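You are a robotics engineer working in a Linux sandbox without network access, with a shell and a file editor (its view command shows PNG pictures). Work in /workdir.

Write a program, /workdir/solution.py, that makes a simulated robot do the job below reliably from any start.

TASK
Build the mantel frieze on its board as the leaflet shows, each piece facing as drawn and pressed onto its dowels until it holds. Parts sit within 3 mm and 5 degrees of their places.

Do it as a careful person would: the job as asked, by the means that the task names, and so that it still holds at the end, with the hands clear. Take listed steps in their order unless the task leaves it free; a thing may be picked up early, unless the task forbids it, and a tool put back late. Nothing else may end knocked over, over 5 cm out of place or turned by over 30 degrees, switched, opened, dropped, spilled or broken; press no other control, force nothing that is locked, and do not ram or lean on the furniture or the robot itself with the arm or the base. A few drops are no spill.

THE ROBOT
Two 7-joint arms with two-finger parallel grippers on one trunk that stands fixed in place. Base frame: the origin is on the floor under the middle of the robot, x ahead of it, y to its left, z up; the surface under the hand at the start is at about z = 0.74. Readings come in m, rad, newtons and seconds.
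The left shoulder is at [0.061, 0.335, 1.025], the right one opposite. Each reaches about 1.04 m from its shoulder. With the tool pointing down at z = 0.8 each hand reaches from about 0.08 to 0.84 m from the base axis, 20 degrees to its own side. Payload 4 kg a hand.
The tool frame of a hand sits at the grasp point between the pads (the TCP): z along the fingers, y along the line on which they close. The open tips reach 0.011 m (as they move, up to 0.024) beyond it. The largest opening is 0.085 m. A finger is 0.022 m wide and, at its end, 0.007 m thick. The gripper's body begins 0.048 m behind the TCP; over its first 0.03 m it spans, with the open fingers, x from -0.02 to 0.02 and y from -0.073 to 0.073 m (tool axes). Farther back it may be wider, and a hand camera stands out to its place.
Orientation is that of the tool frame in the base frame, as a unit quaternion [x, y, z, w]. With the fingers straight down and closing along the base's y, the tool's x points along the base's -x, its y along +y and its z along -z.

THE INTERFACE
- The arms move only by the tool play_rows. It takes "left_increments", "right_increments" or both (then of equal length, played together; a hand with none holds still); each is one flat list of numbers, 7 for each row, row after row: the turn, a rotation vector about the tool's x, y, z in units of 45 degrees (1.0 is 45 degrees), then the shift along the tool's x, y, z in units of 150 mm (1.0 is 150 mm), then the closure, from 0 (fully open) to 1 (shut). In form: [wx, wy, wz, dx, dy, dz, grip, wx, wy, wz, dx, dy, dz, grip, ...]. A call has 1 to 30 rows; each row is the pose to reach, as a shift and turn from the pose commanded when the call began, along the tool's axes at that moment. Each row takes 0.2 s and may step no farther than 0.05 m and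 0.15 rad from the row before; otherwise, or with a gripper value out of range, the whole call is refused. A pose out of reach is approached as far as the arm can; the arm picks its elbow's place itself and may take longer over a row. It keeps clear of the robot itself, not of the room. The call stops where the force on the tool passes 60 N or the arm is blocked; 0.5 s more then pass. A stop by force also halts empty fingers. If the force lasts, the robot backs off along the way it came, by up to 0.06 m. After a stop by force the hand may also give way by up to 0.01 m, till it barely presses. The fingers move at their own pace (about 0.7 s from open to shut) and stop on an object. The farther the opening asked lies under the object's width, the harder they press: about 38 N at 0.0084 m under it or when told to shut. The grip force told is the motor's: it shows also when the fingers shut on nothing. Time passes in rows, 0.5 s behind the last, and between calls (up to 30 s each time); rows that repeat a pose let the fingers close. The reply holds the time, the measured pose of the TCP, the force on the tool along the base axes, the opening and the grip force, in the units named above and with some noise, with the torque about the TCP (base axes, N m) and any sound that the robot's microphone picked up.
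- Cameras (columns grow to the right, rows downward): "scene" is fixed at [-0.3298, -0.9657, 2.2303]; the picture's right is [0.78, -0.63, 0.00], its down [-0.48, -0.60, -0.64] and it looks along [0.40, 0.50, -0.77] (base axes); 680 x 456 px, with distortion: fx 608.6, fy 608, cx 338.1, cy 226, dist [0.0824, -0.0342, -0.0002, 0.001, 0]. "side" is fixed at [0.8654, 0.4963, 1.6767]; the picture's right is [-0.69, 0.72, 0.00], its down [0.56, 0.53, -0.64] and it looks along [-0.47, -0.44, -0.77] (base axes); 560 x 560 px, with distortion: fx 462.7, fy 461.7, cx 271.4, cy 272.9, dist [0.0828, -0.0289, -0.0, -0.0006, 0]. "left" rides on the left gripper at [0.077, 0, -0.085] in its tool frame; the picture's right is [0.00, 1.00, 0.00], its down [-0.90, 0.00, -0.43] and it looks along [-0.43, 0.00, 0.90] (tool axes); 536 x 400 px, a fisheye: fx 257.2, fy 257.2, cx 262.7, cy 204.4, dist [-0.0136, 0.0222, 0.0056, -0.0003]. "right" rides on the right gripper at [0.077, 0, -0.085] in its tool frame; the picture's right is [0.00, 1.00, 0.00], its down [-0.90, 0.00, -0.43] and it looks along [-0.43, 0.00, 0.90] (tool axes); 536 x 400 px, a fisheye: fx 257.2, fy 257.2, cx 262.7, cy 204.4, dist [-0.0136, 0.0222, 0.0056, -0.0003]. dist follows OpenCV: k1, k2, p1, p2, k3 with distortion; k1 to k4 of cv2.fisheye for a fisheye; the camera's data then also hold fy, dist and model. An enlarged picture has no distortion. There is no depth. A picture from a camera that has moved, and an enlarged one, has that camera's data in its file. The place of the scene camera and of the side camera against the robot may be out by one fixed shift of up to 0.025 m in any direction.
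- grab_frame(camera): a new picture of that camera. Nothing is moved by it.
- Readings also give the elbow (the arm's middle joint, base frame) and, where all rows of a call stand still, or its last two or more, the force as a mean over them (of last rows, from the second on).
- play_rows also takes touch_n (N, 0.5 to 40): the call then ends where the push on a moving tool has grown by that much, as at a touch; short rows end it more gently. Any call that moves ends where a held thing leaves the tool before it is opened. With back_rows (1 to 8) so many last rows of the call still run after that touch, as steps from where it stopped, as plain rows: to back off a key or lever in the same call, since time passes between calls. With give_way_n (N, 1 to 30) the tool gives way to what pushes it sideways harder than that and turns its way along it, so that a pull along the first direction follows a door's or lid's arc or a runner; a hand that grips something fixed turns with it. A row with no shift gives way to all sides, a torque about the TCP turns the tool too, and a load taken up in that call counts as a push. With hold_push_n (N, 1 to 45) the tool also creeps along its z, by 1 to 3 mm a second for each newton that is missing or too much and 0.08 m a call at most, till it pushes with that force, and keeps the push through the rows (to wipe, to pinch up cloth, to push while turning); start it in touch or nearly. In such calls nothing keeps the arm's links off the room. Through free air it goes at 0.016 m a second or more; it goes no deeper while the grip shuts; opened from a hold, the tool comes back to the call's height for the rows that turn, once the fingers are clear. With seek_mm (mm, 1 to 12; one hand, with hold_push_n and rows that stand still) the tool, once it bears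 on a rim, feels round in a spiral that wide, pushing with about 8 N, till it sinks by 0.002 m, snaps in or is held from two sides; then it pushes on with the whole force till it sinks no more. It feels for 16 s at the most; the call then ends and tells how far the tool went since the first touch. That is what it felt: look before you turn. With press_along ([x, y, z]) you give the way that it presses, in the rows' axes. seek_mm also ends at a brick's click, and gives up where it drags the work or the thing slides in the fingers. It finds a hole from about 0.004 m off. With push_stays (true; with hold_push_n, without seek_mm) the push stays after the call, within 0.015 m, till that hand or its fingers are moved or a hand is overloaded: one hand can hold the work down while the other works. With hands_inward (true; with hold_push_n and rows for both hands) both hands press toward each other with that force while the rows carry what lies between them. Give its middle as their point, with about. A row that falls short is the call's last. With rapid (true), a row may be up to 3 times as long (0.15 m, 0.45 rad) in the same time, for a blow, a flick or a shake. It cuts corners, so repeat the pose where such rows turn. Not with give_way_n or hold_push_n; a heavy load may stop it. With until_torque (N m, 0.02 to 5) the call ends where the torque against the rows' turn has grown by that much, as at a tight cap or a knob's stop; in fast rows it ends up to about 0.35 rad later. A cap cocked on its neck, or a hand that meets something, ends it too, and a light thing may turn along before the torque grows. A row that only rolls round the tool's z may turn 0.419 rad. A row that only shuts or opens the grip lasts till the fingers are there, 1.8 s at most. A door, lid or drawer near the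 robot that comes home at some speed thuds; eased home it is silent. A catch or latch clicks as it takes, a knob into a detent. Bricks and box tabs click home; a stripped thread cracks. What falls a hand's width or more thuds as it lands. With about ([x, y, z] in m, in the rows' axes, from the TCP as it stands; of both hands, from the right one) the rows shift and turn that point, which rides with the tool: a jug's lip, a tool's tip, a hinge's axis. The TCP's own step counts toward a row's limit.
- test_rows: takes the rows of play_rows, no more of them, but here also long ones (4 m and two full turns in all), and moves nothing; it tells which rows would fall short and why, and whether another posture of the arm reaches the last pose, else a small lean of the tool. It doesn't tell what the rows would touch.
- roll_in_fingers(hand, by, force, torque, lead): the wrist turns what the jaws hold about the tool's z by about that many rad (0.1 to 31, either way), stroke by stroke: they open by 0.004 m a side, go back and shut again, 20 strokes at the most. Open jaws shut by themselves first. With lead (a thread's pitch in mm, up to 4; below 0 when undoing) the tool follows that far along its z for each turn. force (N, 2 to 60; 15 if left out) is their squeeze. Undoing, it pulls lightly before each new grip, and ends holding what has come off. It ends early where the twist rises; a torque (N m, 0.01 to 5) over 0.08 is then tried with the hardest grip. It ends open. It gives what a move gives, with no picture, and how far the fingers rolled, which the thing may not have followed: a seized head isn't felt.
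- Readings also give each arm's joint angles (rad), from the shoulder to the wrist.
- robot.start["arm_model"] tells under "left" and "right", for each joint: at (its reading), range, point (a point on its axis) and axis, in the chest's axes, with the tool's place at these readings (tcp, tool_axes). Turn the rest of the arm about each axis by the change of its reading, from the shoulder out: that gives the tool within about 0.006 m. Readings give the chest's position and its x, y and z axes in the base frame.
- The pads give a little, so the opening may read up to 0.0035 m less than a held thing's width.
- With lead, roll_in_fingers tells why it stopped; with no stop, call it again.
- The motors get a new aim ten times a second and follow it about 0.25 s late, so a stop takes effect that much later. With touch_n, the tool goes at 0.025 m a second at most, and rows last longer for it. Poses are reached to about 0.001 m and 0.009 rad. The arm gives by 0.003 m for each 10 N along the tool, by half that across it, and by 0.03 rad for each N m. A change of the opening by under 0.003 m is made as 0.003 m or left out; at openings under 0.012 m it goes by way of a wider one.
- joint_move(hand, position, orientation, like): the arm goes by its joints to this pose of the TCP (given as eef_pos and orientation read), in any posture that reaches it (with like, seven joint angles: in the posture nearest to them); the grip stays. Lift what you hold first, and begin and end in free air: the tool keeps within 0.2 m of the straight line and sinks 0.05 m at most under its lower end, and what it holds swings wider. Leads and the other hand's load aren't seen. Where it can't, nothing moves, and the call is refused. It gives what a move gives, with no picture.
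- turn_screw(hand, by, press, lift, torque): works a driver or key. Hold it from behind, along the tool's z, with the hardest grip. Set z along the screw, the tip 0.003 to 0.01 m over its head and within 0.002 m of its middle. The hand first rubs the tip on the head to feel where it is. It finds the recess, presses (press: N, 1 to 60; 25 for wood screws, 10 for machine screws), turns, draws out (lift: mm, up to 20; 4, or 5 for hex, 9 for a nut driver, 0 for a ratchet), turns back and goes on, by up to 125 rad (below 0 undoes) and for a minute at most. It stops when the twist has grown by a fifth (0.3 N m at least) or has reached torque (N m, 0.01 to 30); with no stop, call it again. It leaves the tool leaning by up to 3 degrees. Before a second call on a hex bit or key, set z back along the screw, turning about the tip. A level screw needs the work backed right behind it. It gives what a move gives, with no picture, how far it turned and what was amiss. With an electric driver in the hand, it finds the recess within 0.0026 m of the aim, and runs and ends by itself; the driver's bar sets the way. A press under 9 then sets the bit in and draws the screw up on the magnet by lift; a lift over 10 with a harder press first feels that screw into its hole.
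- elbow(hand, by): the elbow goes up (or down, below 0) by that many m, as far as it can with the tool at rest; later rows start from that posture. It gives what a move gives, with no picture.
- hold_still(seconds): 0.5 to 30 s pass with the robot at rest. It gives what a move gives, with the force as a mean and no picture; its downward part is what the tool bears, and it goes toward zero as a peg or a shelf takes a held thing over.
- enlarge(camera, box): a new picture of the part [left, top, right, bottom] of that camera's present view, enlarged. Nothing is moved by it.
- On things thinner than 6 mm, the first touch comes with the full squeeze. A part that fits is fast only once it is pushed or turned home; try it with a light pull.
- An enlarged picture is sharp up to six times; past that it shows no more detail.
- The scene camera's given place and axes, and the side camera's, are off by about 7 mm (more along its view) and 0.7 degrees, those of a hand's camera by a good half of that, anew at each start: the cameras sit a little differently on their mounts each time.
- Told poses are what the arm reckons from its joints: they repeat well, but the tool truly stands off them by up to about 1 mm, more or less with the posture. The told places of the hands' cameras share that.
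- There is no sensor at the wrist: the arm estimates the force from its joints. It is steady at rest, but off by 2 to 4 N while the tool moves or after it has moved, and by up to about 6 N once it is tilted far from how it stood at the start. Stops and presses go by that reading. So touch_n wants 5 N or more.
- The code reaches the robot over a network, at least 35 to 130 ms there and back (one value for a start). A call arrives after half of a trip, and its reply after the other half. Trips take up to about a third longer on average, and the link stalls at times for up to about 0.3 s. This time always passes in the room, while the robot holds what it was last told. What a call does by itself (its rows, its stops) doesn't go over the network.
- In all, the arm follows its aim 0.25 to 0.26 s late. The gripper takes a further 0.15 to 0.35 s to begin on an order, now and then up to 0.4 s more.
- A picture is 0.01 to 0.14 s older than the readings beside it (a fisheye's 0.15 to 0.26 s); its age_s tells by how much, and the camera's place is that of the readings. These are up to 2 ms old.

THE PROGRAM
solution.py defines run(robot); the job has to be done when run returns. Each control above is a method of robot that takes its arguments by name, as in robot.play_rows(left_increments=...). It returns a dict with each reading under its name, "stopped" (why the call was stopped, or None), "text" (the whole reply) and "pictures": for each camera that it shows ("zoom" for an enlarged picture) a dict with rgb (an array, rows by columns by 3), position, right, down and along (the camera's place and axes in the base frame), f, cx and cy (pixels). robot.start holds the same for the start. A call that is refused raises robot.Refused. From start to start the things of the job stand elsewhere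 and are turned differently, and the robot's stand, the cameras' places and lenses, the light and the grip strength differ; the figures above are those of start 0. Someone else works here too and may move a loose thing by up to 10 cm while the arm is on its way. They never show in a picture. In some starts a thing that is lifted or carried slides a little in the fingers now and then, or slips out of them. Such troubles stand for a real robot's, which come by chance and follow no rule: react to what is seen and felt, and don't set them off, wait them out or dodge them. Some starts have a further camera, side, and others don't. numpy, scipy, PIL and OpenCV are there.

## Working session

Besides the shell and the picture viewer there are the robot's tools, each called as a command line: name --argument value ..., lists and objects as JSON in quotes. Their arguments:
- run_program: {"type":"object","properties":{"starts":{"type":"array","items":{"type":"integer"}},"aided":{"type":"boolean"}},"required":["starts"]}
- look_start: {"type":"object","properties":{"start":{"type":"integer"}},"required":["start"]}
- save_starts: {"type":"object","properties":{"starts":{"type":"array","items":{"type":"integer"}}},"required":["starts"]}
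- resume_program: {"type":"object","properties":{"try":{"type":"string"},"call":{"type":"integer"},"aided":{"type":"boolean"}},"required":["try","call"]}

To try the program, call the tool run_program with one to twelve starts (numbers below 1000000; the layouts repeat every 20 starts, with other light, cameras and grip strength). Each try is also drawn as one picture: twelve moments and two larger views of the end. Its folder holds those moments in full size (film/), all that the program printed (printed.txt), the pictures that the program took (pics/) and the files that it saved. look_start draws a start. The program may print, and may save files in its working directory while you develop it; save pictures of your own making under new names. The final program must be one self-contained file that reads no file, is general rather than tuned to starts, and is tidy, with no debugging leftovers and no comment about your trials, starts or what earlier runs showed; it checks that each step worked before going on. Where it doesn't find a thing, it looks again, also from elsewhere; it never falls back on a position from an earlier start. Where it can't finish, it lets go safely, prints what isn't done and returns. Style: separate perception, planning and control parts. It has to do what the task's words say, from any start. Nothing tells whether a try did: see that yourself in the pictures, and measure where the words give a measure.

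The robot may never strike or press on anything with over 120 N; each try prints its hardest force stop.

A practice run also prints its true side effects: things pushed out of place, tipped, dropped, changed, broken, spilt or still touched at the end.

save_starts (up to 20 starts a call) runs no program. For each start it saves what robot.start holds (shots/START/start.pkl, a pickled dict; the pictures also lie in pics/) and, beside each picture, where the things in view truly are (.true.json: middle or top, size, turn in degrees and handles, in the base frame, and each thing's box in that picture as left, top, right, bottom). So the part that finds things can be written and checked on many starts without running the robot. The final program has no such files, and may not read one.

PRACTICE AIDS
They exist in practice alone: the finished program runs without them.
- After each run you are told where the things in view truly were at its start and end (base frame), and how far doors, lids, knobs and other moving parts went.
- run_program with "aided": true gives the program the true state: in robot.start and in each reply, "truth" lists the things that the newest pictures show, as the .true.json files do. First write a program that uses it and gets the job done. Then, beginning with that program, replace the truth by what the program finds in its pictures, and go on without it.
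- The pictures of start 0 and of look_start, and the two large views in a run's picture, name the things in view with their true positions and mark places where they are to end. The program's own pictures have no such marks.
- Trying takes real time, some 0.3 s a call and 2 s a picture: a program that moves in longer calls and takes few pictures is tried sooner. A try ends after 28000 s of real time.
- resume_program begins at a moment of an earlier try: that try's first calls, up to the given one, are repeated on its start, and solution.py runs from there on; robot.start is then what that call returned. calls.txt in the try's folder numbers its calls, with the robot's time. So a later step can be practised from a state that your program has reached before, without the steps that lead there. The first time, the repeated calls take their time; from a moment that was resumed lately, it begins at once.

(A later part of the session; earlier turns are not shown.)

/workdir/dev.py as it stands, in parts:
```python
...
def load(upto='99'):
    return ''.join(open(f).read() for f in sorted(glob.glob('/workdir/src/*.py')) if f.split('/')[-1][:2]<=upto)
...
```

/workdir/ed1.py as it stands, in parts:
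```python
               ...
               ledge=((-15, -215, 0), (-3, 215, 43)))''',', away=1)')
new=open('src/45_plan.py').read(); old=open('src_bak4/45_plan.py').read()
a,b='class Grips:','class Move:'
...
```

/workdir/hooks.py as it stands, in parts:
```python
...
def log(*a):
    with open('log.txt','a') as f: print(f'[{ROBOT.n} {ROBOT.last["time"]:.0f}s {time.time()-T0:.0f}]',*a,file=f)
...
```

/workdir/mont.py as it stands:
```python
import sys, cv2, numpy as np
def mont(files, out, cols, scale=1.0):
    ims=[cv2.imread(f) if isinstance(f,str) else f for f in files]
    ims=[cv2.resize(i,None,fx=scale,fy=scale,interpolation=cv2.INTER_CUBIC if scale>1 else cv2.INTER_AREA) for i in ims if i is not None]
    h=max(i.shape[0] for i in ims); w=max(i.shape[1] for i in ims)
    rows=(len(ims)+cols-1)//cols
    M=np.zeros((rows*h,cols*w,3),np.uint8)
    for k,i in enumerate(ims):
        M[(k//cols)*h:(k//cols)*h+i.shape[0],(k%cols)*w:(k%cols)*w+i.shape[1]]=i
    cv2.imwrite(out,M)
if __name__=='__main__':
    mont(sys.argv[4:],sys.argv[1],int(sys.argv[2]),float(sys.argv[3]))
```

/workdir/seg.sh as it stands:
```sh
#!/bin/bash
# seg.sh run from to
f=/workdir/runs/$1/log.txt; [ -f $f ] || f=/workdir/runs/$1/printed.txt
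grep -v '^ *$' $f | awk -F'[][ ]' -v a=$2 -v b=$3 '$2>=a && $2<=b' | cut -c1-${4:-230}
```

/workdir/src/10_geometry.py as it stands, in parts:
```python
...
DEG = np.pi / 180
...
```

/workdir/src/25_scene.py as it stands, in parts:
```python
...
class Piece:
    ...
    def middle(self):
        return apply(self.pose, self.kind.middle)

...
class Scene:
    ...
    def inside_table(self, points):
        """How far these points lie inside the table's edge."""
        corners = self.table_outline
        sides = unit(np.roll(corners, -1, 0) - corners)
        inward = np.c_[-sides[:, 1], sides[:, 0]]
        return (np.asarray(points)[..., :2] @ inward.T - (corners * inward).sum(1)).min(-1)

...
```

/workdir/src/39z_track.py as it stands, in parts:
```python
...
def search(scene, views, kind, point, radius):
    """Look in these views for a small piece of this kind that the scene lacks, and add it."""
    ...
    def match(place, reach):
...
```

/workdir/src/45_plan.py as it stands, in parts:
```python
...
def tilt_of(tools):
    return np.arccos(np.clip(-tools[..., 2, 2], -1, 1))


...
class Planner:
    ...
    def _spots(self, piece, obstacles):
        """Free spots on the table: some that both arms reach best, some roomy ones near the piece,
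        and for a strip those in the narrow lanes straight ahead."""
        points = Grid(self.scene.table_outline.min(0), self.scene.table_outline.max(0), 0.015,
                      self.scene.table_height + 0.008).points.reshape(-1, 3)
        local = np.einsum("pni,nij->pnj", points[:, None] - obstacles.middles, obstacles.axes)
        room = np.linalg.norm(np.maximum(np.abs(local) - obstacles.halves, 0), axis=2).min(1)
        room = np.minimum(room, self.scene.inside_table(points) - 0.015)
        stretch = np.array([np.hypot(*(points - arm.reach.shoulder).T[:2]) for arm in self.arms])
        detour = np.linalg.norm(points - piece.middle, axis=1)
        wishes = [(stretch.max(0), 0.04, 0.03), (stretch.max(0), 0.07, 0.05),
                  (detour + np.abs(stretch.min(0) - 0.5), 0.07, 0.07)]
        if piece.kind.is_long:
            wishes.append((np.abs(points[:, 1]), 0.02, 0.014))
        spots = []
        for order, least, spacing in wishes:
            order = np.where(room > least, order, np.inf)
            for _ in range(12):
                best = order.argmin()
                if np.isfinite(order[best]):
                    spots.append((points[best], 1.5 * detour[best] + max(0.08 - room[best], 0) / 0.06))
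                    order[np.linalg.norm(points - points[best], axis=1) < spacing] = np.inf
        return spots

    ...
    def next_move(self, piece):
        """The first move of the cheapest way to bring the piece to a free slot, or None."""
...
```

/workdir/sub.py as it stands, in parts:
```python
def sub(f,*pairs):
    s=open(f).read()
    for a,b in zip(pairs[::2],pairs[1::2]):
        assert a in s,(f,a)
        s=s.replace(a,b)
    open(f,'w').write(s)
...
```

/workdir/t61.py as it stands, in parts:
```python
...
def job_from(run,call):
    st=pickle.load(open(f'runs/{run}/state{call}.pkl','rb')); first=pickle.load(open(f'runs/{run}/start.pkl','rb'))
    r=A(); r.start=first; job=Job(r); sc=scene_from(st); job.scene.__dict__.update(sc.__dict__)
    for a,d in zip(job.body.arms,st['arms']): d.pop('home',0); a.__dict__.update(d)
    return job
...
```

```bash
cd /workdir && grep -h -A12 "slipped out of the fingers" runs/04[0-9]*/log.txt runs/05*/log.txt runs/03[0-9]*/log.txt 2>/dev/null | grep -E "slipped out|SEARCH" | cut -c1-200 | head -150
```

```text
[92 234s 228] SETBACK the grooved block slipped out of the fingers [22.8, 85.1]
[120 273s 241] SETBACK the grooved block slipped out of the fingers [26.9, 85.1]
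[136 315s 298] SEARCH [126, 131, 136] 0 (0.551, -0.059, 0.814) (0.0, 1.0, 0.0) -> groo0(0.544,-0.031,11) 0.61 ASKEW z0.770 up[ 0.01 -0.16  0.99]
[302 634s 456] SETBACK the dark band slipped out of the fingers [0.0, 0.0]
[694 1249s 849] SETBACK the tall block slipped out of the fingers [37.6, 28.3]
[95 251s 228] SETBACK the grooved block slipped out of the fingers [37.4, 85.1]
[309 620s 414] SETBACK the dark band slipped out of the fingers [0.0, 0.0]
[461 940s 586] SETBACK the toothed strip slipped out of the fingers [56.2, 36.6]
[468 952s 684] SEARCH [464, 466, 468] 3 (0.496, -0.162, 0.8) (0.0, 1.0, 0.0) -> toot0(0.499,-0.193,-96) 0.30
[794 1614s 1122] SETBACK the tall block slipped out of the fingers [56.2, 27.4]
[73 211s 206] SETBACK the grooved block slipped out of the fingers [0.0, 85.3]
[80 221s 257] SEARCH [76, 78, 80] 0 (0.654, 0.168, 0.789) (0.0, 1.0, 0.0) -> groo0(0.659,0.215,18) 0.65
[157 369s 327] SETBACK the grooved block slipped out of the fingers [28.4, 85.3]
[522 979s 680] SETBACK the rounded moulding slipped out of the fingers [0.0, 0.0]
[765 1408s 1015] SETBACK the tall block slipped out of the fingers [0.0, 10.4]
[93 238s 241] SETBACK the grooved block slipped out of the fingers [37.3, 85.1]
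[100 249s 279] SEARCH [96, 98, 100] 0 (0.552, 0.129, 0.797) (0.0, 1.0, 0.0) -> groo0(0.553,0.129,-0) 0.60 ASKEW z0.767 up[ 0.01 -0.01  1.  ]
[674 1219s 903] SETBACK the tall block slipped out of the fingers [0.0, 37.2]
[271 538s 433] SETBACK the rosette slipped out of the fingers [0.0, 85.2]
[656 1170s 875] SETBACK the tall block slipped out of the fingers [0.0, 0.0]
[208 438s 372] SETBACK the rosette slipped out of the fingers [0.0, 56.2]
[324 626s 505] SETBACK the toothed strip slipped out of the fingers [0.0, 35.3]
[509 932s 737] SETBACK the tall block slipped out of the fingers [0.0, 13.3]
[570 1048s 820] SETBACK the tall block slipped out of the fingers [0.0, 17.6]
[91 229s 243] SETBACK the grooved block slipped out of the fingers [27.2, 85.1]
[697 1294s 970] SETBACK the tall block slipped out of the fingers [0.0, 37.2]
[704 1304s 996] SEARCH [700, 702, 704] 5 (0.691, -0.212, 0.808) (0.0, 1.0, 0.0) -> tall1(0.637,-0.161,-168) 0.21
[728 1374s 1034] SETBACK the tall block slipped out of the fingers [0.0, 31.9]
[132 307s 290] SETBACK the grooved block slipped out of the fingers [37.2, 85.2]
[668 1278s 922] SETBACK the tall block slipped out of the fingers [0.0, 28.3]
[520 958s 695] SETBACK the tall block slipped out of the fingers [37.4, 37.1]
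[704 1301s 932] SETBACK the tall block slipped out of the fingers [56.6, 37.4]
[748 1398s 1019] SETBACK the cornice slipped out of the fingers [0.0, 0.0]
[768 1444s 1044] SETBACK the cornice slipped out of the fingers [0.0, 0.0]
[782 1484s 1143] SEARCH [776, 780, 782] 6 (0.468, -0.236, 0.764) (0.0, -1.0, 0.0) -> corn1(0.496,-0.023,-0) 0.64 ASKEW z0.765 up[-0.91  0.01  0.41]
[1447 4156s 4250] SETBACK the cornice slipped out of the fingers [4.1, 51.3]
[164 341s 293] SETBACK the grooved block slipped out of the fingers [56.4, 10.4]
[177 372s 342] SEARCH [170, 172, 177] 0 (0.517, 0.018, 0.815) (0.0, 1.0, 0.0) -> groo2(0.495,0.086,-91) 0.31 ASKEW z0.771 up[ 0.15 -0.96  0.23]
[587 1079s 808] SETBACK the tall block slipped out of the fingers [0.0, 9.2]
[703 1276s 951] SETBACK the cornice slipped out of the fingers [0.0, 0.0]
[724 1325s 980] SETBACK the cornice slipped out of the fingers [0.0, 0.0]
[153 333s 322] SETBACK the grooved block slipped out of the fingers [23.9, 85.3]
[433 800s 666] SETBACK the toothed strip slipped out of the fingers [0.0, 0.0]
[559 1027s 861] SETBACK the tall block slipped out of the fingers [0.0, 36.9]
[121 284s 286] SETBACK the grooved block slipped out of the fingers [16.3, 85.1]
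[137 312s 309] SETBACK the grooved block slipped out of the fingers [29.4, 85.1]
[144 322s 351] SEARCH [140, 142, 144] 0 (0.627, 0.178, 0.805) (0.0, 1.0, 0.0) -> groo0(0.629,0.203,121) 0.59 ASKEW z0.758 up[-0.28  0.01  0.96]
[120 283s 287] SETBACK the grooved block slipped out of the fingers [0.0, 85.1]
[127 294s 339] SEARCH [123, 125, 127] 0 (0.608, 0.224, 0.792) (0.0, 1.0, 0.0) -> groo0(0.638,0.270,-26) 0.62
[434 868s 670] SETBACK the toothed strip slipped out of the fingers [0.0, 0.0]
[446 898s 800] SEARCH [439, 441, 446] 3 (0.75, -0.101, 0.801) (0.0, 1.0, 0.0) -> toot0(0.828,-0.174,81) 0.20 ASKEW z0.754 up[0.6  0.32 0.73]
[683 1382s 1105] SETBACK the tall block slipped out of the fingers [0.0, 14.8]
[717 1447s 1143] SETBACK the tall block slipped out of the fingers [0.0, 37.1]
[725 1462s 1172] SEARCH [721, 723, 725] 5 (0.788, -0.267, 0.817) (0.0, 1.0, 0.0) -> tall1(0.809,-0.264,172) 0.20
[380 729s 581] SETBACK the toothed strip slipped out of the fingers [0.0, 33.3]
[580 1098s 842] SETBACK the tall block slipped out of the fingers [55.9, 29.9]
[298 571s 449] SETBACK the dark band slipped out of the fingers [0.0, 85.1]
[90 232s 233] SETBACK the grooved block slipped out of the fingers [29.2, 85.2]
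[105 257s 250] SETBACK the grooved block slipped out of the fingers [37.2, 85.2]
[153 337s 294] SETBACK the grooved block slipped out of the fingers [37.2, 85.2]
[731 1334s 1004] SETBACK the tall block slipped out of the fingers [0.0, 23.2]
[761 1390s 1043] SETBACK the tall block slipped out of the fingers [0.0, 37.2]
[508 968s 786] SETBACK the tall block slipped out of the fingers [0.0, 37.3]
[515 978s 898] SEARCH [511, 513, 515] 5 (0.423, -0.308, 0.804) (0.0, 1.0, 0.0) -> None
[284 545s 426] SETBACK the dark band slipped out of the fingers [0.0, 0.0]
[161 353s 320] SETBACK the grooved block slipped out of the fingers [37.1, 85.1]
[337 682s 355] SETBACK the toothed strip slipped out of the fingers
[344 691s 362] SEARCH [340, 342, 344] 3 (0.604, -0.326, 0.74) (0.0, 1.0, 0.0) -> None
[252 550s 312] SETBACK the rosette slipped out of the fingers
[259 560s 320] SEARCH [255, 257, 259] 1 (0.622, 0.238, 0.74) (0.0, 1.0, 0.0) -> None
[244 497s 303] SETBACK the rosette slipped out of the fingers
[259 536s 331] SEARCH [250, 254, 259] 1 (0.399, 0.103, 0.74) (0.0, 1.0, 0.0) -> rose0(0.385,0.135,-91) 0.37 ASKEW z0.797 up[-0.02  0.02  1.  ]
[272 584s 359] SEARCH [263, 267, 272] 1 (0.385, 0.135, 0.74) (0.0, 1.0, 0.0) -> rose0(0.386,0.133,-64) 0.47 ASKEW z0.799 up[0. 0. 1.]
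[617 1220s 707] SETBACK the tall block slipped out of the fingers
[624 1232s 716] SEARCH [620, 622, 624] 5 (0.728, -0.308, 0.74) (0.0, 1.0, 0.0) -> None
[689 1369s 798] SETBACK the tall block slipped out of the fingers
[699 1394s 811] SEARCH [692, 695, 699] 5 (0.36, -0.281, 0.74) (0.0, 1.0, 0.0) -> None
[61 179s 199] SETBACK the grooved block slipped out of the fingers
[69 191s 263] SEARCH [65, 67, 69] 0 (0.602, 0.28, 0.74) (0.0, 1.0, 0.0) -> groo0(0.598,0.299,-0) 0.59 ASKEW z0.770 up[ 0.01 -0.23  0.97]
[168 387s 349] SETBACK the grooved block slipped out of the fingers
[179 418s 363] SEARCH [173, 177, 179] 0 (0.504, 0.628, 0.74) (0.0, 1.0, 0.0) -> None
[193 457s 380] SEARCH [187, 191, 193] 0 (0.503, 0.647, 0.74) (0.0, 1.0, 0.0) -> None
[202 472s 386] SETBACK the grooved block slipped out of the fingers
[214 505s 400] SEARCH [207, 212, 214] 0 (0.448, 0.657, 0.74) (0.0, 1.0, 0.0) -> None
[95 250s 237] SETBACK the grooved block slipped out of the fingers
[103 262s 246] SEARCH [98, 101, 103] 0 (0.462, 0.497, 0.74) (0.0, 1.0, 0.0) -> None
[306 600s 418] SETBACK the dark band slipped out of the fingers
[612 1168s 765] SETBACK the tall block slipped out of the fingers
[619 1179s 884] SEARCH [615, 617, 619] 5 (0.54, -0.266, 0.74) (0.0, 1.0, 0.0) -> tall1(0.517,-0.258,-132) 0.19
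[281 570s 401] SETBACK the dark band slipped out of the fingers
[295 604s 435] SEARCH [289, 293, 295] 2 (0.444, -0.223, 0.74) (0.0, -1.0, -0.0) -> dark0(0.382,-0.013,1) 0.42 ASKEW z0.775 up[-0.52  0.    0.86]
[445 886s 576] SETBACK the toothed strip slipped out of the fingers
[452 897s 586] SEARCH [448, 450, 452] 3 (0.717, -0.483, 0.74) (0.0, 1.0, 0.0) -> None
[687 1350s 928] SETBACK the tall block slipped out of the fingers
[694 1361s 936] SEARCH [690, 692, 694] 5 (0.673, -0.317, 0.74) (0.0, 1.0, 0.0) -> None
[63 193s 199] SETBACK the grooved block slipped out of the fingers
[71 205s 211] SEARCH [66, 69, 71] 0 (0.513, 0.265, 0.74) (0.0, 1.0, 0.0) -> None
[81 226s 224] SETBACK the grooved block slipped out of the fingers
[88 236s 289] SEARCH [84, 86, 88] 0 (0.57, 0.211, 0.74) (0.0, 1.0, 0.0) -> groo0(0.564,0.234,76) 0.60 ASKEW z0.760 up[-0.31 -0.07  0.95]
[282 574s 168] SETBACK the dark band slipped out of the fingers
[94 248s 190] SETBACK the grooved block slipped out of the fingers
[107 279s 236] SEARCH [100, 102, 107] 0 (0.6, 0.01, 0.797) (0.0, 1.0, 0.0) -> groo0(0.603,0.010,-0) 0.57 ASKEW z0.767 up[ 0.01 -0.    1.  ]
[162 406s 311] SETBACK the grooved block slipped out of the fingers
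[95 250s 189] SETBACK the grooved block slipped out of the fingers
[639 1468s 1325] SETBACK the rounded moulding slipped out of the fingers
```

```bash
cd /workdir && ./seg.sh 052_start134 110 150 260; sed -n 1,200p src/40_reach.py
```

```text
[114 270s 254]    ! None snap
[115 271s 254]   push True left tilt 0 z0 797.1  798.1:-4,1,7 797.9:-5,1,15 797.8:-8,2,23 797.0:-8,2,30
[115 271s 254] == checkpoint grooved block
[117 274s 257] refresh [2, 3, 2, 4, 0, 4, 1] groo0(0.824,0.257,-154) 0.58
[117 274s 257] refresh [2, 3, 2, 4, 0, 4, 1] 
[117 274s 257] MOVE grooved block left w70 tilt 20/20 to [0.601 0.06  0.759] slot q [ 0.044  1.031 -0.178]
[120 283s 260] track False 0.04 -1.8 2.4 -0.0 0.0 -0.0 4.2
[120 283s 260] SETBACK the grooved block is not where it was [78.0, 85.3]
[127 299s 268] refresh [2, 3, 2, 4, 0, 4, 1] groo0(0.884,0.229,-150) 0.55
[127 299s 308]   window [0.8732 0.2388 0.7652] 0.80 0.613 884.5 229.0 740.7 0.0 0.1 -149.7
[127 299s 308] SEARCH [123, 125, 127] 0 (0.824, 0.257, 0.749) (0.0, 1.0, 0.0) -> groo0(0.885,0.229,-150) 0.61
[127 299s 310] refresh [2, 3, 2, 4, 0, 4, 1] 
[127 299s 310] == checkpoint grooved block
[129 332s 321] refresh [2, 3, 2, 4, 0, 4, 1] groo0(0.885,0.229,-150) 0.59
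[129 332s 321] refresh [2, 3, 2, 4, 0, 4, 1] 
[129 332s 321] MOVE grooved block left w70 tilt 40/40 to [0.714 0.334 0.74 ] stage q [-0.101  1.11  -0.368]
[132 340s 325] track True 0.86 0.0 0.7 0.5 -0.0 0.0 -0.1
[136 346s 328]   picked w69.9 [-2.  -1.9  0.9]
[136 346s 328]    ROUTE gap [-6 -7 -7 -7 -7 -8 -8 -8 -5 -1  4  9 10 10 10 10 10 10 10 10 10 10 10 10 10 10 10 10 10 10 10 10 10 10 10 10 10 10 10 10 10 10 10 10 10 10 10 10 10 10 10 10 10 10 10 10
[141 363s 340]   held 0.79 slide 0.5 -0.1 -0.5 0.4 -0.1 -0.4 | at 111.7 153.5 16.7 -0.0 0.1 0.5 | 
[143 367s 343]   release 
[145 369s 344] == checkpoint grooved block
[147 372s 347] refresh [2, 3, 2, 4, 0, 4, 1] groo0(0.715,0.334,-0) 0.46
[147 372s 347] refresh [2, 3, 2, 4, 0, 4, 1] 
[147 372s 347] MOVE grooved block left w48 tilt 0/0 to [0.601 0.06  0.759] slot q [ 0.101  1.011 -0.147]
[150 378s 351] track True 0.72 0.1 0.2 0.6 0.0 0.2 -0.0
# ======================================================================================
# Planning, part 1: what an arm can reach, and paths
# ======================================================================================

HAND_DOWN = turn(EY, np.pi)


def hand_pose(position, yaw=0.0, pitch=0.0):
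    """Tool pointing down, turned by yaw; a positive pitch swings the camera's side down."""
    return shift(*position) @ turn(EZ, yaw) @ turn(EY, -pitch) @ HAND_DOWN


def straight(start, goal, step, count=None, turn_step=0.12):
    twist = to_twist(inverse(start) @ goal)
    count = count or int(np.ceil(max(np.linalg.norm(twist[:3]) / step,
                                     np.linalg.norm(twist[3:]) / turn_step, 0.5)))
    return [start @ from_twist(twist * (k + 1) / count) for k in range(count)]


def swing_and_spin(tool):
    """A tool's attitude as a spin about the vertical, followed by a swing away from it."""
    axis = np.cross(-EZ, tool[:3, 2])
    swing = unit(axis) * np.arctan2(np.linalg.norm(axis), -tool[2, 2])
    return swing, heading(from_twist(np.r_[0, 0, 0, -swing]) @ tool @ HAND_DOWN)


class Reach:
    """The arm as shoulder, elbow and wrist, with the elbow up and a little outward."""

    SPAN = (0.27, 0.733)
    BEND = 1.95
    RAISE = 80 * DEG    # of the upper arm: through the upright, the shoulder's joints would flip
    ROLL = 3.2      # a little past the joint's stop: the elbow makes up for that

    def __init__(self, model, start):
        axes, origin = np.array(start["chest axes"]), np.array(start["chest position"])
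        points = np.array(model["point"]) @ axes + origin
        tcp = np.array(model["tcp"]) @ axes + origin
        self.shoulder, self.side = points[1], np.sign(points[1, 1])
        self.upper, self.fore = np.linalg.norm(points[[3, 5]] - points[[1, 3]], axis=1)
        self.hand = np.linalg.norm(tcp - points[5])
        tool = pose((np.array(model["tool_axes"]) @ axes).T, tcp)
        self.roll_sign = np.sign(np.array(model["axis"][6]) @ axes @ tool[:3, 2])
        self.roll_zero = 0.0
        self.roll_zero = model["at"][6] - self._roll(tool, unit(points[5] - points[3]))

    def wrist(self, tools):
        return tools[..., :3, 3] - self.hand * tools[..., :3, 2]

    def _roll(self, tools, forearm):
        across, along = (tools[..., :3, 1] * forearm).sum(-1), (tools[..., :3, 0] * forearm).sum(-1)
        return wrap(self.roll_zero - self.roll_sign * np.arctan2(across, along))

    def posture(self, tools):
        """Span from shoulder to wrist; the wrist's bend, its part that folds the way the elbow
        does, and its roll."""
        line = self.wrist(tools) - self.shoulder
        span = np.linalg.norm(line, axis=-1, keepdims=True)
        line = line / span
        foot = np.clip((self.upper ** 2 - self.fore ** 2 + span ** 2) / (2 * span), 0, self.upper)
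        outward = self.side * unit(np.cross(EZ, line))
        raised = unit(self.side * np.cross(line, outward) + 0.25 * outward)
        forearm = unit((span - foot) * line - np.sqrt(self.upper ** 2 - foot ** 2) * raised)
        bend = np.arccos(np.clip((forearm * tools[..., :3, 2]).sum(-1), -1, 1))
        fold = (np.cross(forearm, tools[..., :3, 2]) * np.cross(raised, line)).sum(-1)
        return span[..., 0], bend, fold, self._roll(tools, forearm)

    def strain(self, tools):
        """Zero for easy poses, growing toward the arm's limits, infinite beyond them."""
        span, bend, fold, roll = self.posture(tools)
        near_limits = (np.maximum(span - 0.69, 0) / 0.04 + np.maximum(0.33 - span, 0) / 0.06
                       + np.maximum(np.abs(roll) - 2.85, 0) / 0.4 + np.maximum(0.45 - fold, 0) / 0.3)
        line = self.wrist(tools) - self.shoulder
        possible = ((span > self.SPAN[0]) & (span < self.SPAN[1]) & (bend < self.BEND) & (fold > 0.15)
                    & (np.linalg.norm(line[..., :2], axis=-1) > self._nearest(line[..., 2])))
        return np.where(possible, near_limits, np.inf)

    def _nearest(self, height):
        """How near the wrist may come to the shoulder's vertical, at this height over the shoulder."""
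        drop = self.upper * np.sin(self.RAISE) - height
        return self.upper * np.cos(self.RAISE) + np.sqrt(np.maximum(self.fore ** 2 - drop ** 2, 0))

    def pulled_in(self, tool):
        """The pose, shifted level toward or away from the shoulder as far as the reach demands."""
        line = self.wrist(tool) - self.shoulder
        near, far = np.sqrt(np.maximum(np.square(self.SPAN) - line[2] ** 2, 0))
        flat = np.linalg.norm(line[:2])
        return shift(*line[:2] * (np.clip(flat, max(near, self._nearest(line[2])), far) / flat - 1)) @ tool

    def sweep(self, start, goal, roll):
        """A way from pose to pose that spins the way round that the wrist's roll allows."""
        (swing0, spin0), (swing1, spin1) = swing_and_spin(start), swing_and_spin(goal)
        ways = []
        for spin in wrap(spin1 - spin0) + 2 * np.pi * np.array([0, -1, 1]):
            length = max((abs(spin) + np.linalg.norm(swing1 - swing0)) / 0.12,
                         np.linalg.norm(goal[:3, 3] - start[:3, 3]) / 0.035)
            tools = np.array([shift(*start[:3, 3] * (1 - share) + goal[:3, 3] * share)
                              @ from_twist(np.r_[0, 0, 0, swing0 * (1 - share) + swing1 * share])
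                              @ turn(EZ, spin0 + spin * share) @ HAND_DOWN
                              for share in np.linspace(0, 1, int(length) + 2)])
            rolls = np.unwrap(np.r_[roll, self.posture(tools)[3]])
            ways.append((max(abs(rolls[-1]), self.ROLL), abs(spin), list(tools)))
        return min(ways, key=lambda way: way[:2])[2]
```

```bash
cd /workdir && cat t61.py sub.py mk.sh build.sh; python3 - <<'E'
import pickle,numpy as np,glob
for r in sorted(glob.glob('runs/052_*'))[:12]:
    f=sorted(glob.glob(r+'/state*.pkl'))[0]
    st=pickle.load(open(f,'rb'))
    o=st['scene'][1]; print(r,o.min(0).round(2),o.max(0).round(2),st['scene'][2][:2,3].round(3))
E
```

```text
from rv import *
class A: pass
def job_from(run,call):
    st=pickle.load(open(f'runs/{run}/state{call}.pkl','rb')); first=pickle.load(open(f'runs/{run}/start.pkl','rb'))
    r=A(); r.start=first; job=Job(r); sc=scene_from(st); job.scene.__dict__.update(sc.__dict__)
    for a,d in zip(job.body.arms,st['arms']): d.pop('home',0); a.__dict__.update(d)
    return job
if __name__=='__main__':
    job=job_from('048_start113',786); pl=job.planner; p=job.scene.loose[0]
    def show(m): return m and (m.arm.name,round(m.width*1e3),tw(m.hold),tw(m.goal),m.onward and tw(m.onward.hold))
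    for f in (pl.next_move,pl.handover,pl.pull):
        t=time.time(); m=f(p); print(f.__name__,show(m),round(time.time()-t))
    print(tw(m.goal@inverse(m.start)))
    p.pose=CORNICE.settled(m.goal,job.scene.table_height); p.askew=False
    for dy,yaw in ((0,0),(0,180),(0.1,20),(-0.2,170)):
        q=Piece(CORNICE,shift(-0.02*(dy!=0),dy)@shift(*p.middle)@turn(EZ,yaw*DEG)@shift(*-p.middle)@p.pose); job.scene.pieces[job.scene.pieces.index(job.scene.loose[0])]=q
        for f in (pl.next_move,pl.handover):
            t=time.time(); m=f(q); print(dy,yaw,f.__name__,show(m),round(time.time()-t))
def sub(f,*pairs):
    s=open(f).read()
    for a,b in zip(pairs[::2],pairs[1::2]):
        assert a in s,(f,a)
        s=s.replace(a,b)
    open(f,'w').write(s)
def between(f,a,b):
    s=open(f).read(); i=s.index(a); return s[i:s.index(b,i)] if b else s[i:]
#!/bin/bash
# mk.sh [run call] : development build; OPT="DROPS=0.5;STOP=4" sets options
cd /workdir
if [ -n "$1" ]; then echo "RESUME=('$1',$2)" > /tmp/resume.py; else echo > /tmp/resume.py; fi
echo "$OPT" >> /tmp/resume.py
./build.sh hooks.py /tmp/resume.py
#!/bin/bash
# build.sh [extra files]: concatenates the sources
cd /workdir; cat src/*.py "$@" > solution.py; python3 -m py_compile solution.py
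runs/052_start127 [ 0.22 -0.6 ] [0.92 0.6 ] [ 0.51  -0.001]
runs/052_start128 [ 0.37 -0.5 ] [0.95 0.7 ] [0.659 0.1  ]
runs/052_start129 [ 0.27 -0.55] [0.94 0.65] [0.559 0.05 ]
runs/052_start130 [ 0.37 -0.65] [0.95 0.55] [ 0.659 -0.05 ]
runs/052_start131 [ 0.32 -0.6 ] [0.94 0.6 ] [0.61 0.  ]
runs/052_start132 [ 0.28 -0.6 ] [0.94 0.6 ] [ 0.559 -0.001]
runs/052_start133 [ 0.32 -0.65] [0.96 0.55] [ 0.609 -0.05 ]
runs/052_start134 [ 0.32 -0.6 ] [0.94 0.6 ] [0.609 0.   ]
runs/052_start135 [ 0.32 -0.65] [0.94 0.55] [ 0.609 -0.05 ]
runs/052_start136 [ 0.32 -0.5 ] [0.96 0.7 ] [0.61  0.101]
runs/052_start137 [ 0.37 -0.65] [0.94 0.55] [ 0.658 -0.05 ]
runs/052_start138 [ 0.32 -0.65] [0.95 0.55] [ 0.609 -0.05 ]
```

```bash
cd /workdir && grep -h "MOVE.*stage" runs/05[12]*/log.txt runs/04[458]*/log.txt | python3 -c "
import sys,re,numpy as np,collections
P=collections.defaultdict(list)
for l in sys.stdin:
    m=re.search(r'MOVE (\w+).* to \[(.*?)\]',l); P[m[1]].append([float(x) for x in m[2].split()])
for k,v in P.items():
    v=np.array(v); print(k,len(v),np.histogram(v[:,0],[0.3,0.36,0.39,0.42,0.45,0.48,0.55,1])[0], np.histogram(abs(v[:,1]),[0,.1,.2,.3,.4,.45,.5,.6,1])[0])
"
```

```text
toothed 15 [ 0  0  0  0  3  1 11] [0 2 4 2 1 6 0 0]
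tall 317 [ 11  19  17  27  46  59 138] [  5  39  84 120  22  28  19   0]
grooved 16 [0 0 1 3 0 5 7] [ 0  0  6 10  0  0  0  0]
```

```bash
cd /workdir && cp -r src src_bak7 && cat dev.py | head -30 && python3 - <<'E'
from sub import *
sub('src/45_plan.py',
'''        """Free spots on the table: some that both arms reach best, some roomy ones near the piece,
        and for a strip those in the narrow lanes straight ahead."""''',
'''        """Free spots on the table: some that both arms reach best, some roomy ones near the piece,
        and for a strip those in the narrow lanes straight ahead.  Those near the table's edge cost more."""''',
'''        room = np.minimum(room, self.scene.inside_table(points) - 0.015)
''','''        inside = self.scene.inside_table(points)
        room, brink = np.minimum(room, inside - 0.015), np.maximum(0.2 - inside, 0)
''',
'''                  (detour + np.abs(stretch.min(0) - 0.5), 0.07, 0.07)]
''','''                  (detour + np.abs(stretch.min(0) - 0.5) + 2 * brink, 0.06, 0.06)]
        extras = 1.5 * detour + np.maximum(0.08 - room, 0) / 0.06 + brink / 0.08
''',
'''spots.append((points[best], 1.5 * detour[best] + max(0.08 - room[best], 0) / 0.06))''','''spots.append((points[best], extras[best]))''')
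E
cat > t70.py <<'E'
from t61 import *
import glob,re
out=[]
for run in sorted(glob.glob('runs/052_*')):
    run=run[5:]
    calls=[int(m[1]) for l in open(f'runs/{run}/log.txt') for m in [re.match(r'\[(\d+) .*checkpoint tall',l)] if m]
    job=job_from(run,calls[0]); 
    for p in [p for p in job.scene.loose if p.kind.name=='tall block']:
        t=time.time(); m=job.planner.next_move(p)
        if m is None: print(run,'none'); continue
        ins=lambda x: float(job.scene.inside_table(np.array([x]))[0])
        print(run,p.middle[:2].round(2),f'{ins(p.middle):.2f}','->',m.goal[:2,3].round(2),f'{ins(m.goal[:3,3]):.2f}',m.arm.name,f'tilt {tilt_of(m.start@m.hold)/DEG:.0f}/{tilt_of(m.goal@m.hold)/DEG:.0f} up {m.goal[2,2]:.0f} {time.time()-t:.0f}s',flush=True)
E
nproc
```

```text
import glob,pickle,sys,time
def load(upto='99'):
    return ''.join(open(f).read() for f in sorted(glob.glob('/workdir/src/*.py')) if f.split('/')[-1][:2]<=upto)
exec(compile(load(),'built','exec'))
np.set_printoptions(precision=4,suppress=True,linewidth=170)
from mont import mont
def draw(view,items,scale=1,text=''):
    im=cv2.resize(view.rgb[...,::-1],None,fx=scale,fy=scale,interpolation=cv2.INTER_CUBIC)
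    for k,(shape,place) in enumerate(items):
        p,_=shape.visible_edges(apply(inverse(place),view.eye)); p=apply(place,p); p=p[view.shows(p)]
        for q in (view.project(p)+0.5)*scale-0.5:
            cv2.circle(im,(int(q[0]*16),int(q[1]*16)),10,[(0,255,0),(255,0,255),(0,255,255)][k%3],-1,cv2.LINE_AA,4)
    cv2.putText(im,text,(5,18),0,0.55,(0,0,255),2)
    return im
2
```

```bash
cd /workdir && (timeout 560 python3 t70.py > /tmp/new.txt 2>&1 &) ; mkdir -p /tmp/old && cp t70.py t61.py rv.py mont.py /tmp/old/ && sed 's#/workdir/src/#/workdir/src_bak7/#' dev.py > /tmp/old/dev.py && ln -sfn /workdir/runs /tmp/old/runs && cd /tmp/old && timeout 560 python3 t70.py > /tmp/old.txt 2>&1; sleep 10; paste /tmp/old.txt <(cut -d'>' -f2 /tmp/new.txt)
```

```text
052_start127 [ 0.35 -0.49] 0.11 -> [ 0.48 -0.43] 0.16 right tilt 50/40 up 1 3s	 [ 0.48 -0.39] 0.21 right tilt 50/40 up 1 3s
052_start127 [ 0.34 -0.34] 0.11 -> [ 0.46 -0.29] 0.24 right tilt 10/10 up 0 6s	 [ 0.46 -0.29] 0.24 right tilt 10/10 up 0 5s
052_start127 [ 0.59 -0.29] 0.30 -> [ 0.57 -0.31] 0.28 right tilt 50/40 up 1 3s	 [ 0.55 -0.31] 0.28 right tilt 50/40 up 1 2s
052_start127 [ 0.71 -0.31] 0.20 -> [ 0.69 -0.31] 0.23 right tilt 50/40 up 1 2s	 [ 0.72 -0.36] 0.20 right tilt 50/40 up 1 2s
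052_start128 [ 0.87 -0.1 ] 0.08 -> [ 0.82 -0.19] 0.13 right tilt 30/30 up 0 4s	 [ 0.73 -0.22] 0.22 right tilt 30/30 up 0 5s
052_start128 [ 0.61 -0.34] 0.15 -> [ 0.46 -0.18] 0.09 right tilt 50/40 up 1 2s	 [ 0.73 -0.29] 0.21 right tilt 50/40 up 1 3s
052_start128 [ 0.58 -0.27] 0.21 -> [ 0.46 -0.18] 0.09 left tilt 40/50 up 1 2s	 [ 0.63 -0.26] 0.24 left tilt 40/50 up 1 3s
052_start128 [ 0.56 -0.18] 0.19 -> [ 0.46 -0.18] 0.09 left tilt 50/40 up 1 2s	 [ 0.66 -0.21] 0.28 left tilt 50/40 up 1 3s
052_start129 [ 0.35 -0.23] 0.08 -> [ 0.36 -0.11] 0.09 left tilt 0/0 up 0 6s	 [ 0.54 -0.25] 0.27 right tilt 10/10 up 0 6s
052_start129 [ 0.44 -0.25] 0.17 -> [ 0.5  -0.26] 0.22 right tilt 50/40 up 1 3s	 [ 0.5  -0.26] 0.22 right tilt 50/40 up 1 3s
052_start129 [ 0.74 -0.23] 0.20 -> [ 0.72 -0.22] 0.21 right tilt 0/0 up 0 5s	 [ 0.72 -0.22] 0.21 right tilt 0/0 up 0 5s
052_start129 [ 0.64 -0.27] 0.28 -> [ 0.63 -0.26] 0.28 left tilt 40/50 up 1 3s	 [ 0.57 -0.34] 0.21 left tilt 40/50 up 1 3s
052_start130 [ 0.53 -0.53] 0.11 -> [ 0.52 -0.53] 0.12 right tilt 40/50 up 1 3s	 [ 0.73 -0.45] 0.19 right tilt 40/50 up 1 3s
052_start130 [ 0.67 -0.39] 0.26 -> [ 0.67 -0.38] 0.27 right tilt 40/50 up 1 3s	 [ 0.72 -0.38] 0.24 right tilt 40/50 up 1 3s
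052_start130 [ 0.52 -0.32] 0.14 -> [ 0.52 -0.32] 0.15 right tilt 0/0 up 0 5s	 [ 0.74 -0.44] 0.21 right tilt 0/0 up 0 5s
052_start130 [ 0.58 -0.41] 0.21 -> [ 0.49 -0.44] 0.12 right tilt 30/60 up 1 3s	 [ 0.58 -0.41] 0.21 right tilt 30/60 up 1 3s
052_start131 [ 0.42 -0.52] 0.08 -> [ 0.45 -0.51] 0.09 right tilt 50/40 up 1 3s	 [ 0.53 -0.31] 0.20 right tilt 50/40 up 1 3s
052_start131 [ 0.84 -0.32] 0.11 -> [ 0.77 -0.39] 0.17 right tilt 20/20 up 0 5s	 [ 0.74 -0.39] 0.20 right tilt 20/20 up 0 5s
052_start131 [ 0.55 -0.45] 0.14 -> [ 0.48 -0.42] 0.16 left tilt 50/40 up 1 2s	 [ 0.56 -0.34] 0.23 left tilt 50/40 up 1 2s
052_start131 [ 0.71 -0.26] 0.24 -> [ 0.65 -0.29] 0.30 right tilt 0/0 up 0 5s	 [ 0.69 -0.34] 0.25 right tilt 0/0 up 0 5s
052_start132 [ 0.48 -0.51] 0.08 -> [ 0.47 -0.43] 0.16 right tilt 50/40 up 1 3s	 [ 0.49 -0.4 ] 0.19 right tilt 50/40 up 1 3s
052_start132 [ 0.35 -0.39] 0.07 -> [ 0.46 -0.42] 0.18 right tilt 50/40 up 1 3s	 [ 0.49 -0.39] 0.21 right tilt 50/40 up 1 3s
052_start132 [ 0.63 -0.3 ] 0.29 -> [ 0.67 -0.31] 0.28 right tilt 50/40 up 1 2s	 [ 0.64 -0.36] 0.24 right tilt 50/40 up 1 3s
052_start132 [ 0.5  -0.29] 0.23 -> [ 0.56 -0.39] 0.21 left tilt 40/50 up 1 3s	 [ 0.49 -0.31] 0.21 left tilt 40/50 up 1 3s
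052_start133 [ 0.8 -0.3] 0.15 -> [ 0.67 -0.35] 0.29 right tilt 10/10 up 0 5s	 [ 0.71 -0.39] 0.24 right tilt 10/10 up 0 5s
052_start133 [ 0.37 -0.39] 0.05 -> [ 0.45 -0.45] 0.13 right tilt 10/10 up 0 5s	 [ 0.51 -0.45] 0.19 right tilt 10/10 up 0 5s
052_start133 [ 0.62 -0.54] 0.11 -> [ 0.63 -0.51] 0.13 right tilt 0/0 up 0 6s	 [ 0.68 -0.42] 0.22 right tilt 0/0 up 0 5s
052_start133 [ 0.57 -0.36] 0.25 -> [ 0.56 -0.35] 0.24 right tilt 0/0 up 0 5s	 [ 0.56 -0.35] 0.24 right tilt 0/0 up 0 5s
052_start134 none	052_start134 none
052_start134 [ 0.38 -0.31] 0.06 -> [0.47 0.29] 0.15 left tilt 30/60 up 1 4s	 [0.53 0.3 ] 0.21 left tilt 30/60 up 1 3s
052_start134 [ 0.37 -0.41] 0.04 -> [ 0.44 -0.43] 0.12 right tilt 50/40 up 1 2s	 [ 0.55 -0.39] 0.21 right tilt 50/40 up 1 2s
052_start134 [ 0.7  -0.32] 0.24 -> [ 0.72 -0.31] 0.22 right tilt 0/0 up 0 5s	 [ 0.68 -0.34] 0.25 right tilt 0/0 up 0 5s
052_start135 [ 0.7  -0.54] 0.11 -> [ 0.7  -0.53] 0.12 right tilt 0/0 up 0 5s	 [ 0.7  -0.42] 0.22 right tilt 0/0 up 0 5s
052_start135 [ 0.38 -0.37] 0.06 -> [ 0.44 -0.38] 0.11 right tilt 50/40 up 1 3s	 [ 0.54 -0.39] 0.22 right tilt 50/40 up 1 3s
052_start135 [ 0.6  -0.51] 0.14 -> [ 0.57 -0.5 ] 0.15 right tilt 30/60 up 1 3s	 [ 0.62 -0.44] 0.21 right tilt 30/60 up 1 3s
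052_start135 [0.73 0.02] 0.21 -> [0.66 0.01] 0.28 left tilt 10/10 up 1 1s	 [0.66 0.01] 0.28 left tilt 10/10 up 1 1s
052_start136 [ 0.39 -0.34] 0.06 -> [ 0.47 -0.36] 0.13 right tilt 50/40 up 1 3s	 [ 0.52 -0.27] 0.19 right tilt 50/40 up 1 3s
052_start136 [ 0.61 -0.35] 0.15 -> [ 0.64 -0.35] 0.15 right tilt 50/40 up 1 3s	 [ 0.56 -0.3 ] 0.19 right tilt 50/40 up 1 3s
052_start136 [ 0.63 -0.24] 0.26 -> [ 0.61 -0.26] 0.24 right tilt 0/0 up 0 5s	 [ 0.61 -0.26] 0.24 right tilt 0/0 up 0 5s
052_start136 [ 0.75 -0.16] 0.21 -> [ 0.72 -0.33] 0.16 right tilt 10/10 up 0 5s	 [ 0.71 -0.18] 0.24 right tilt 10/10 up 0 5s
052_start137 [ 0.44 -0.43] 0.07 -> [ 0.49 -0.44] 0.12 right tilt 50/40 up 1 3s	 [ 0.61 -0.45] 0.19 right tilt 50/40 up 1 3s
052_start137 [ 0.68 -0.36] 0.26 -> [ 0.66 -0.35] 0.28 right tilt 0/0 up 0 5s	 [ 0.66 -0.35] 0.28 right tilt 0/0 up 0 5s
052_start137 [ 0.53 -0.32] 0.16 -> [ 0.48 -0.33] 0.10 right tilt 40/50 up 1 3s	 [ 0.57 -0.41] 0.19 right tilt 40/50 up 1 3s
052_start137 [ 0.73 -0.29] 0.21 -> [ 0.71 -0.23] 0.23 right tilt 0/0 up 1 1s	 [ 0.71 -0.23] 0.23 right tilt 0/0 up 1 1s
052_start138 [ 0.47 -0.54] 0.10 -> [ 0.47 -0.54] 0.10 right tilt 50/40 up 1 3s	 [ 0.51 -0.36] 0.19 right tilt 50/40 up 1 3s
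052_start138 [ 0.37 -0.31] 0.05 -> [ 0.42 -0.3 ] 0.10 left tilt 30/60 up 1 3s	 [ 0.42 -0.36] 0.10 left tilt 30/60 up 1 3s
052_start138 [ 0.56 -0.46] 0.18 -> [ 0.54 -0.45] 0.19 right tilt 50/40 up 1 3s	 [ 0.54 -0.44] 0.20 right tilt 50/40 up 1 3s
052_start138 [ 0.61 -0.36] 0.28 -> [ 0.65 -0.35] 0.30 right tilt 0/0 up 0 5s	 [ 0.64 -0.35] 0.30 right tilt 0/0 up 0 6s
```

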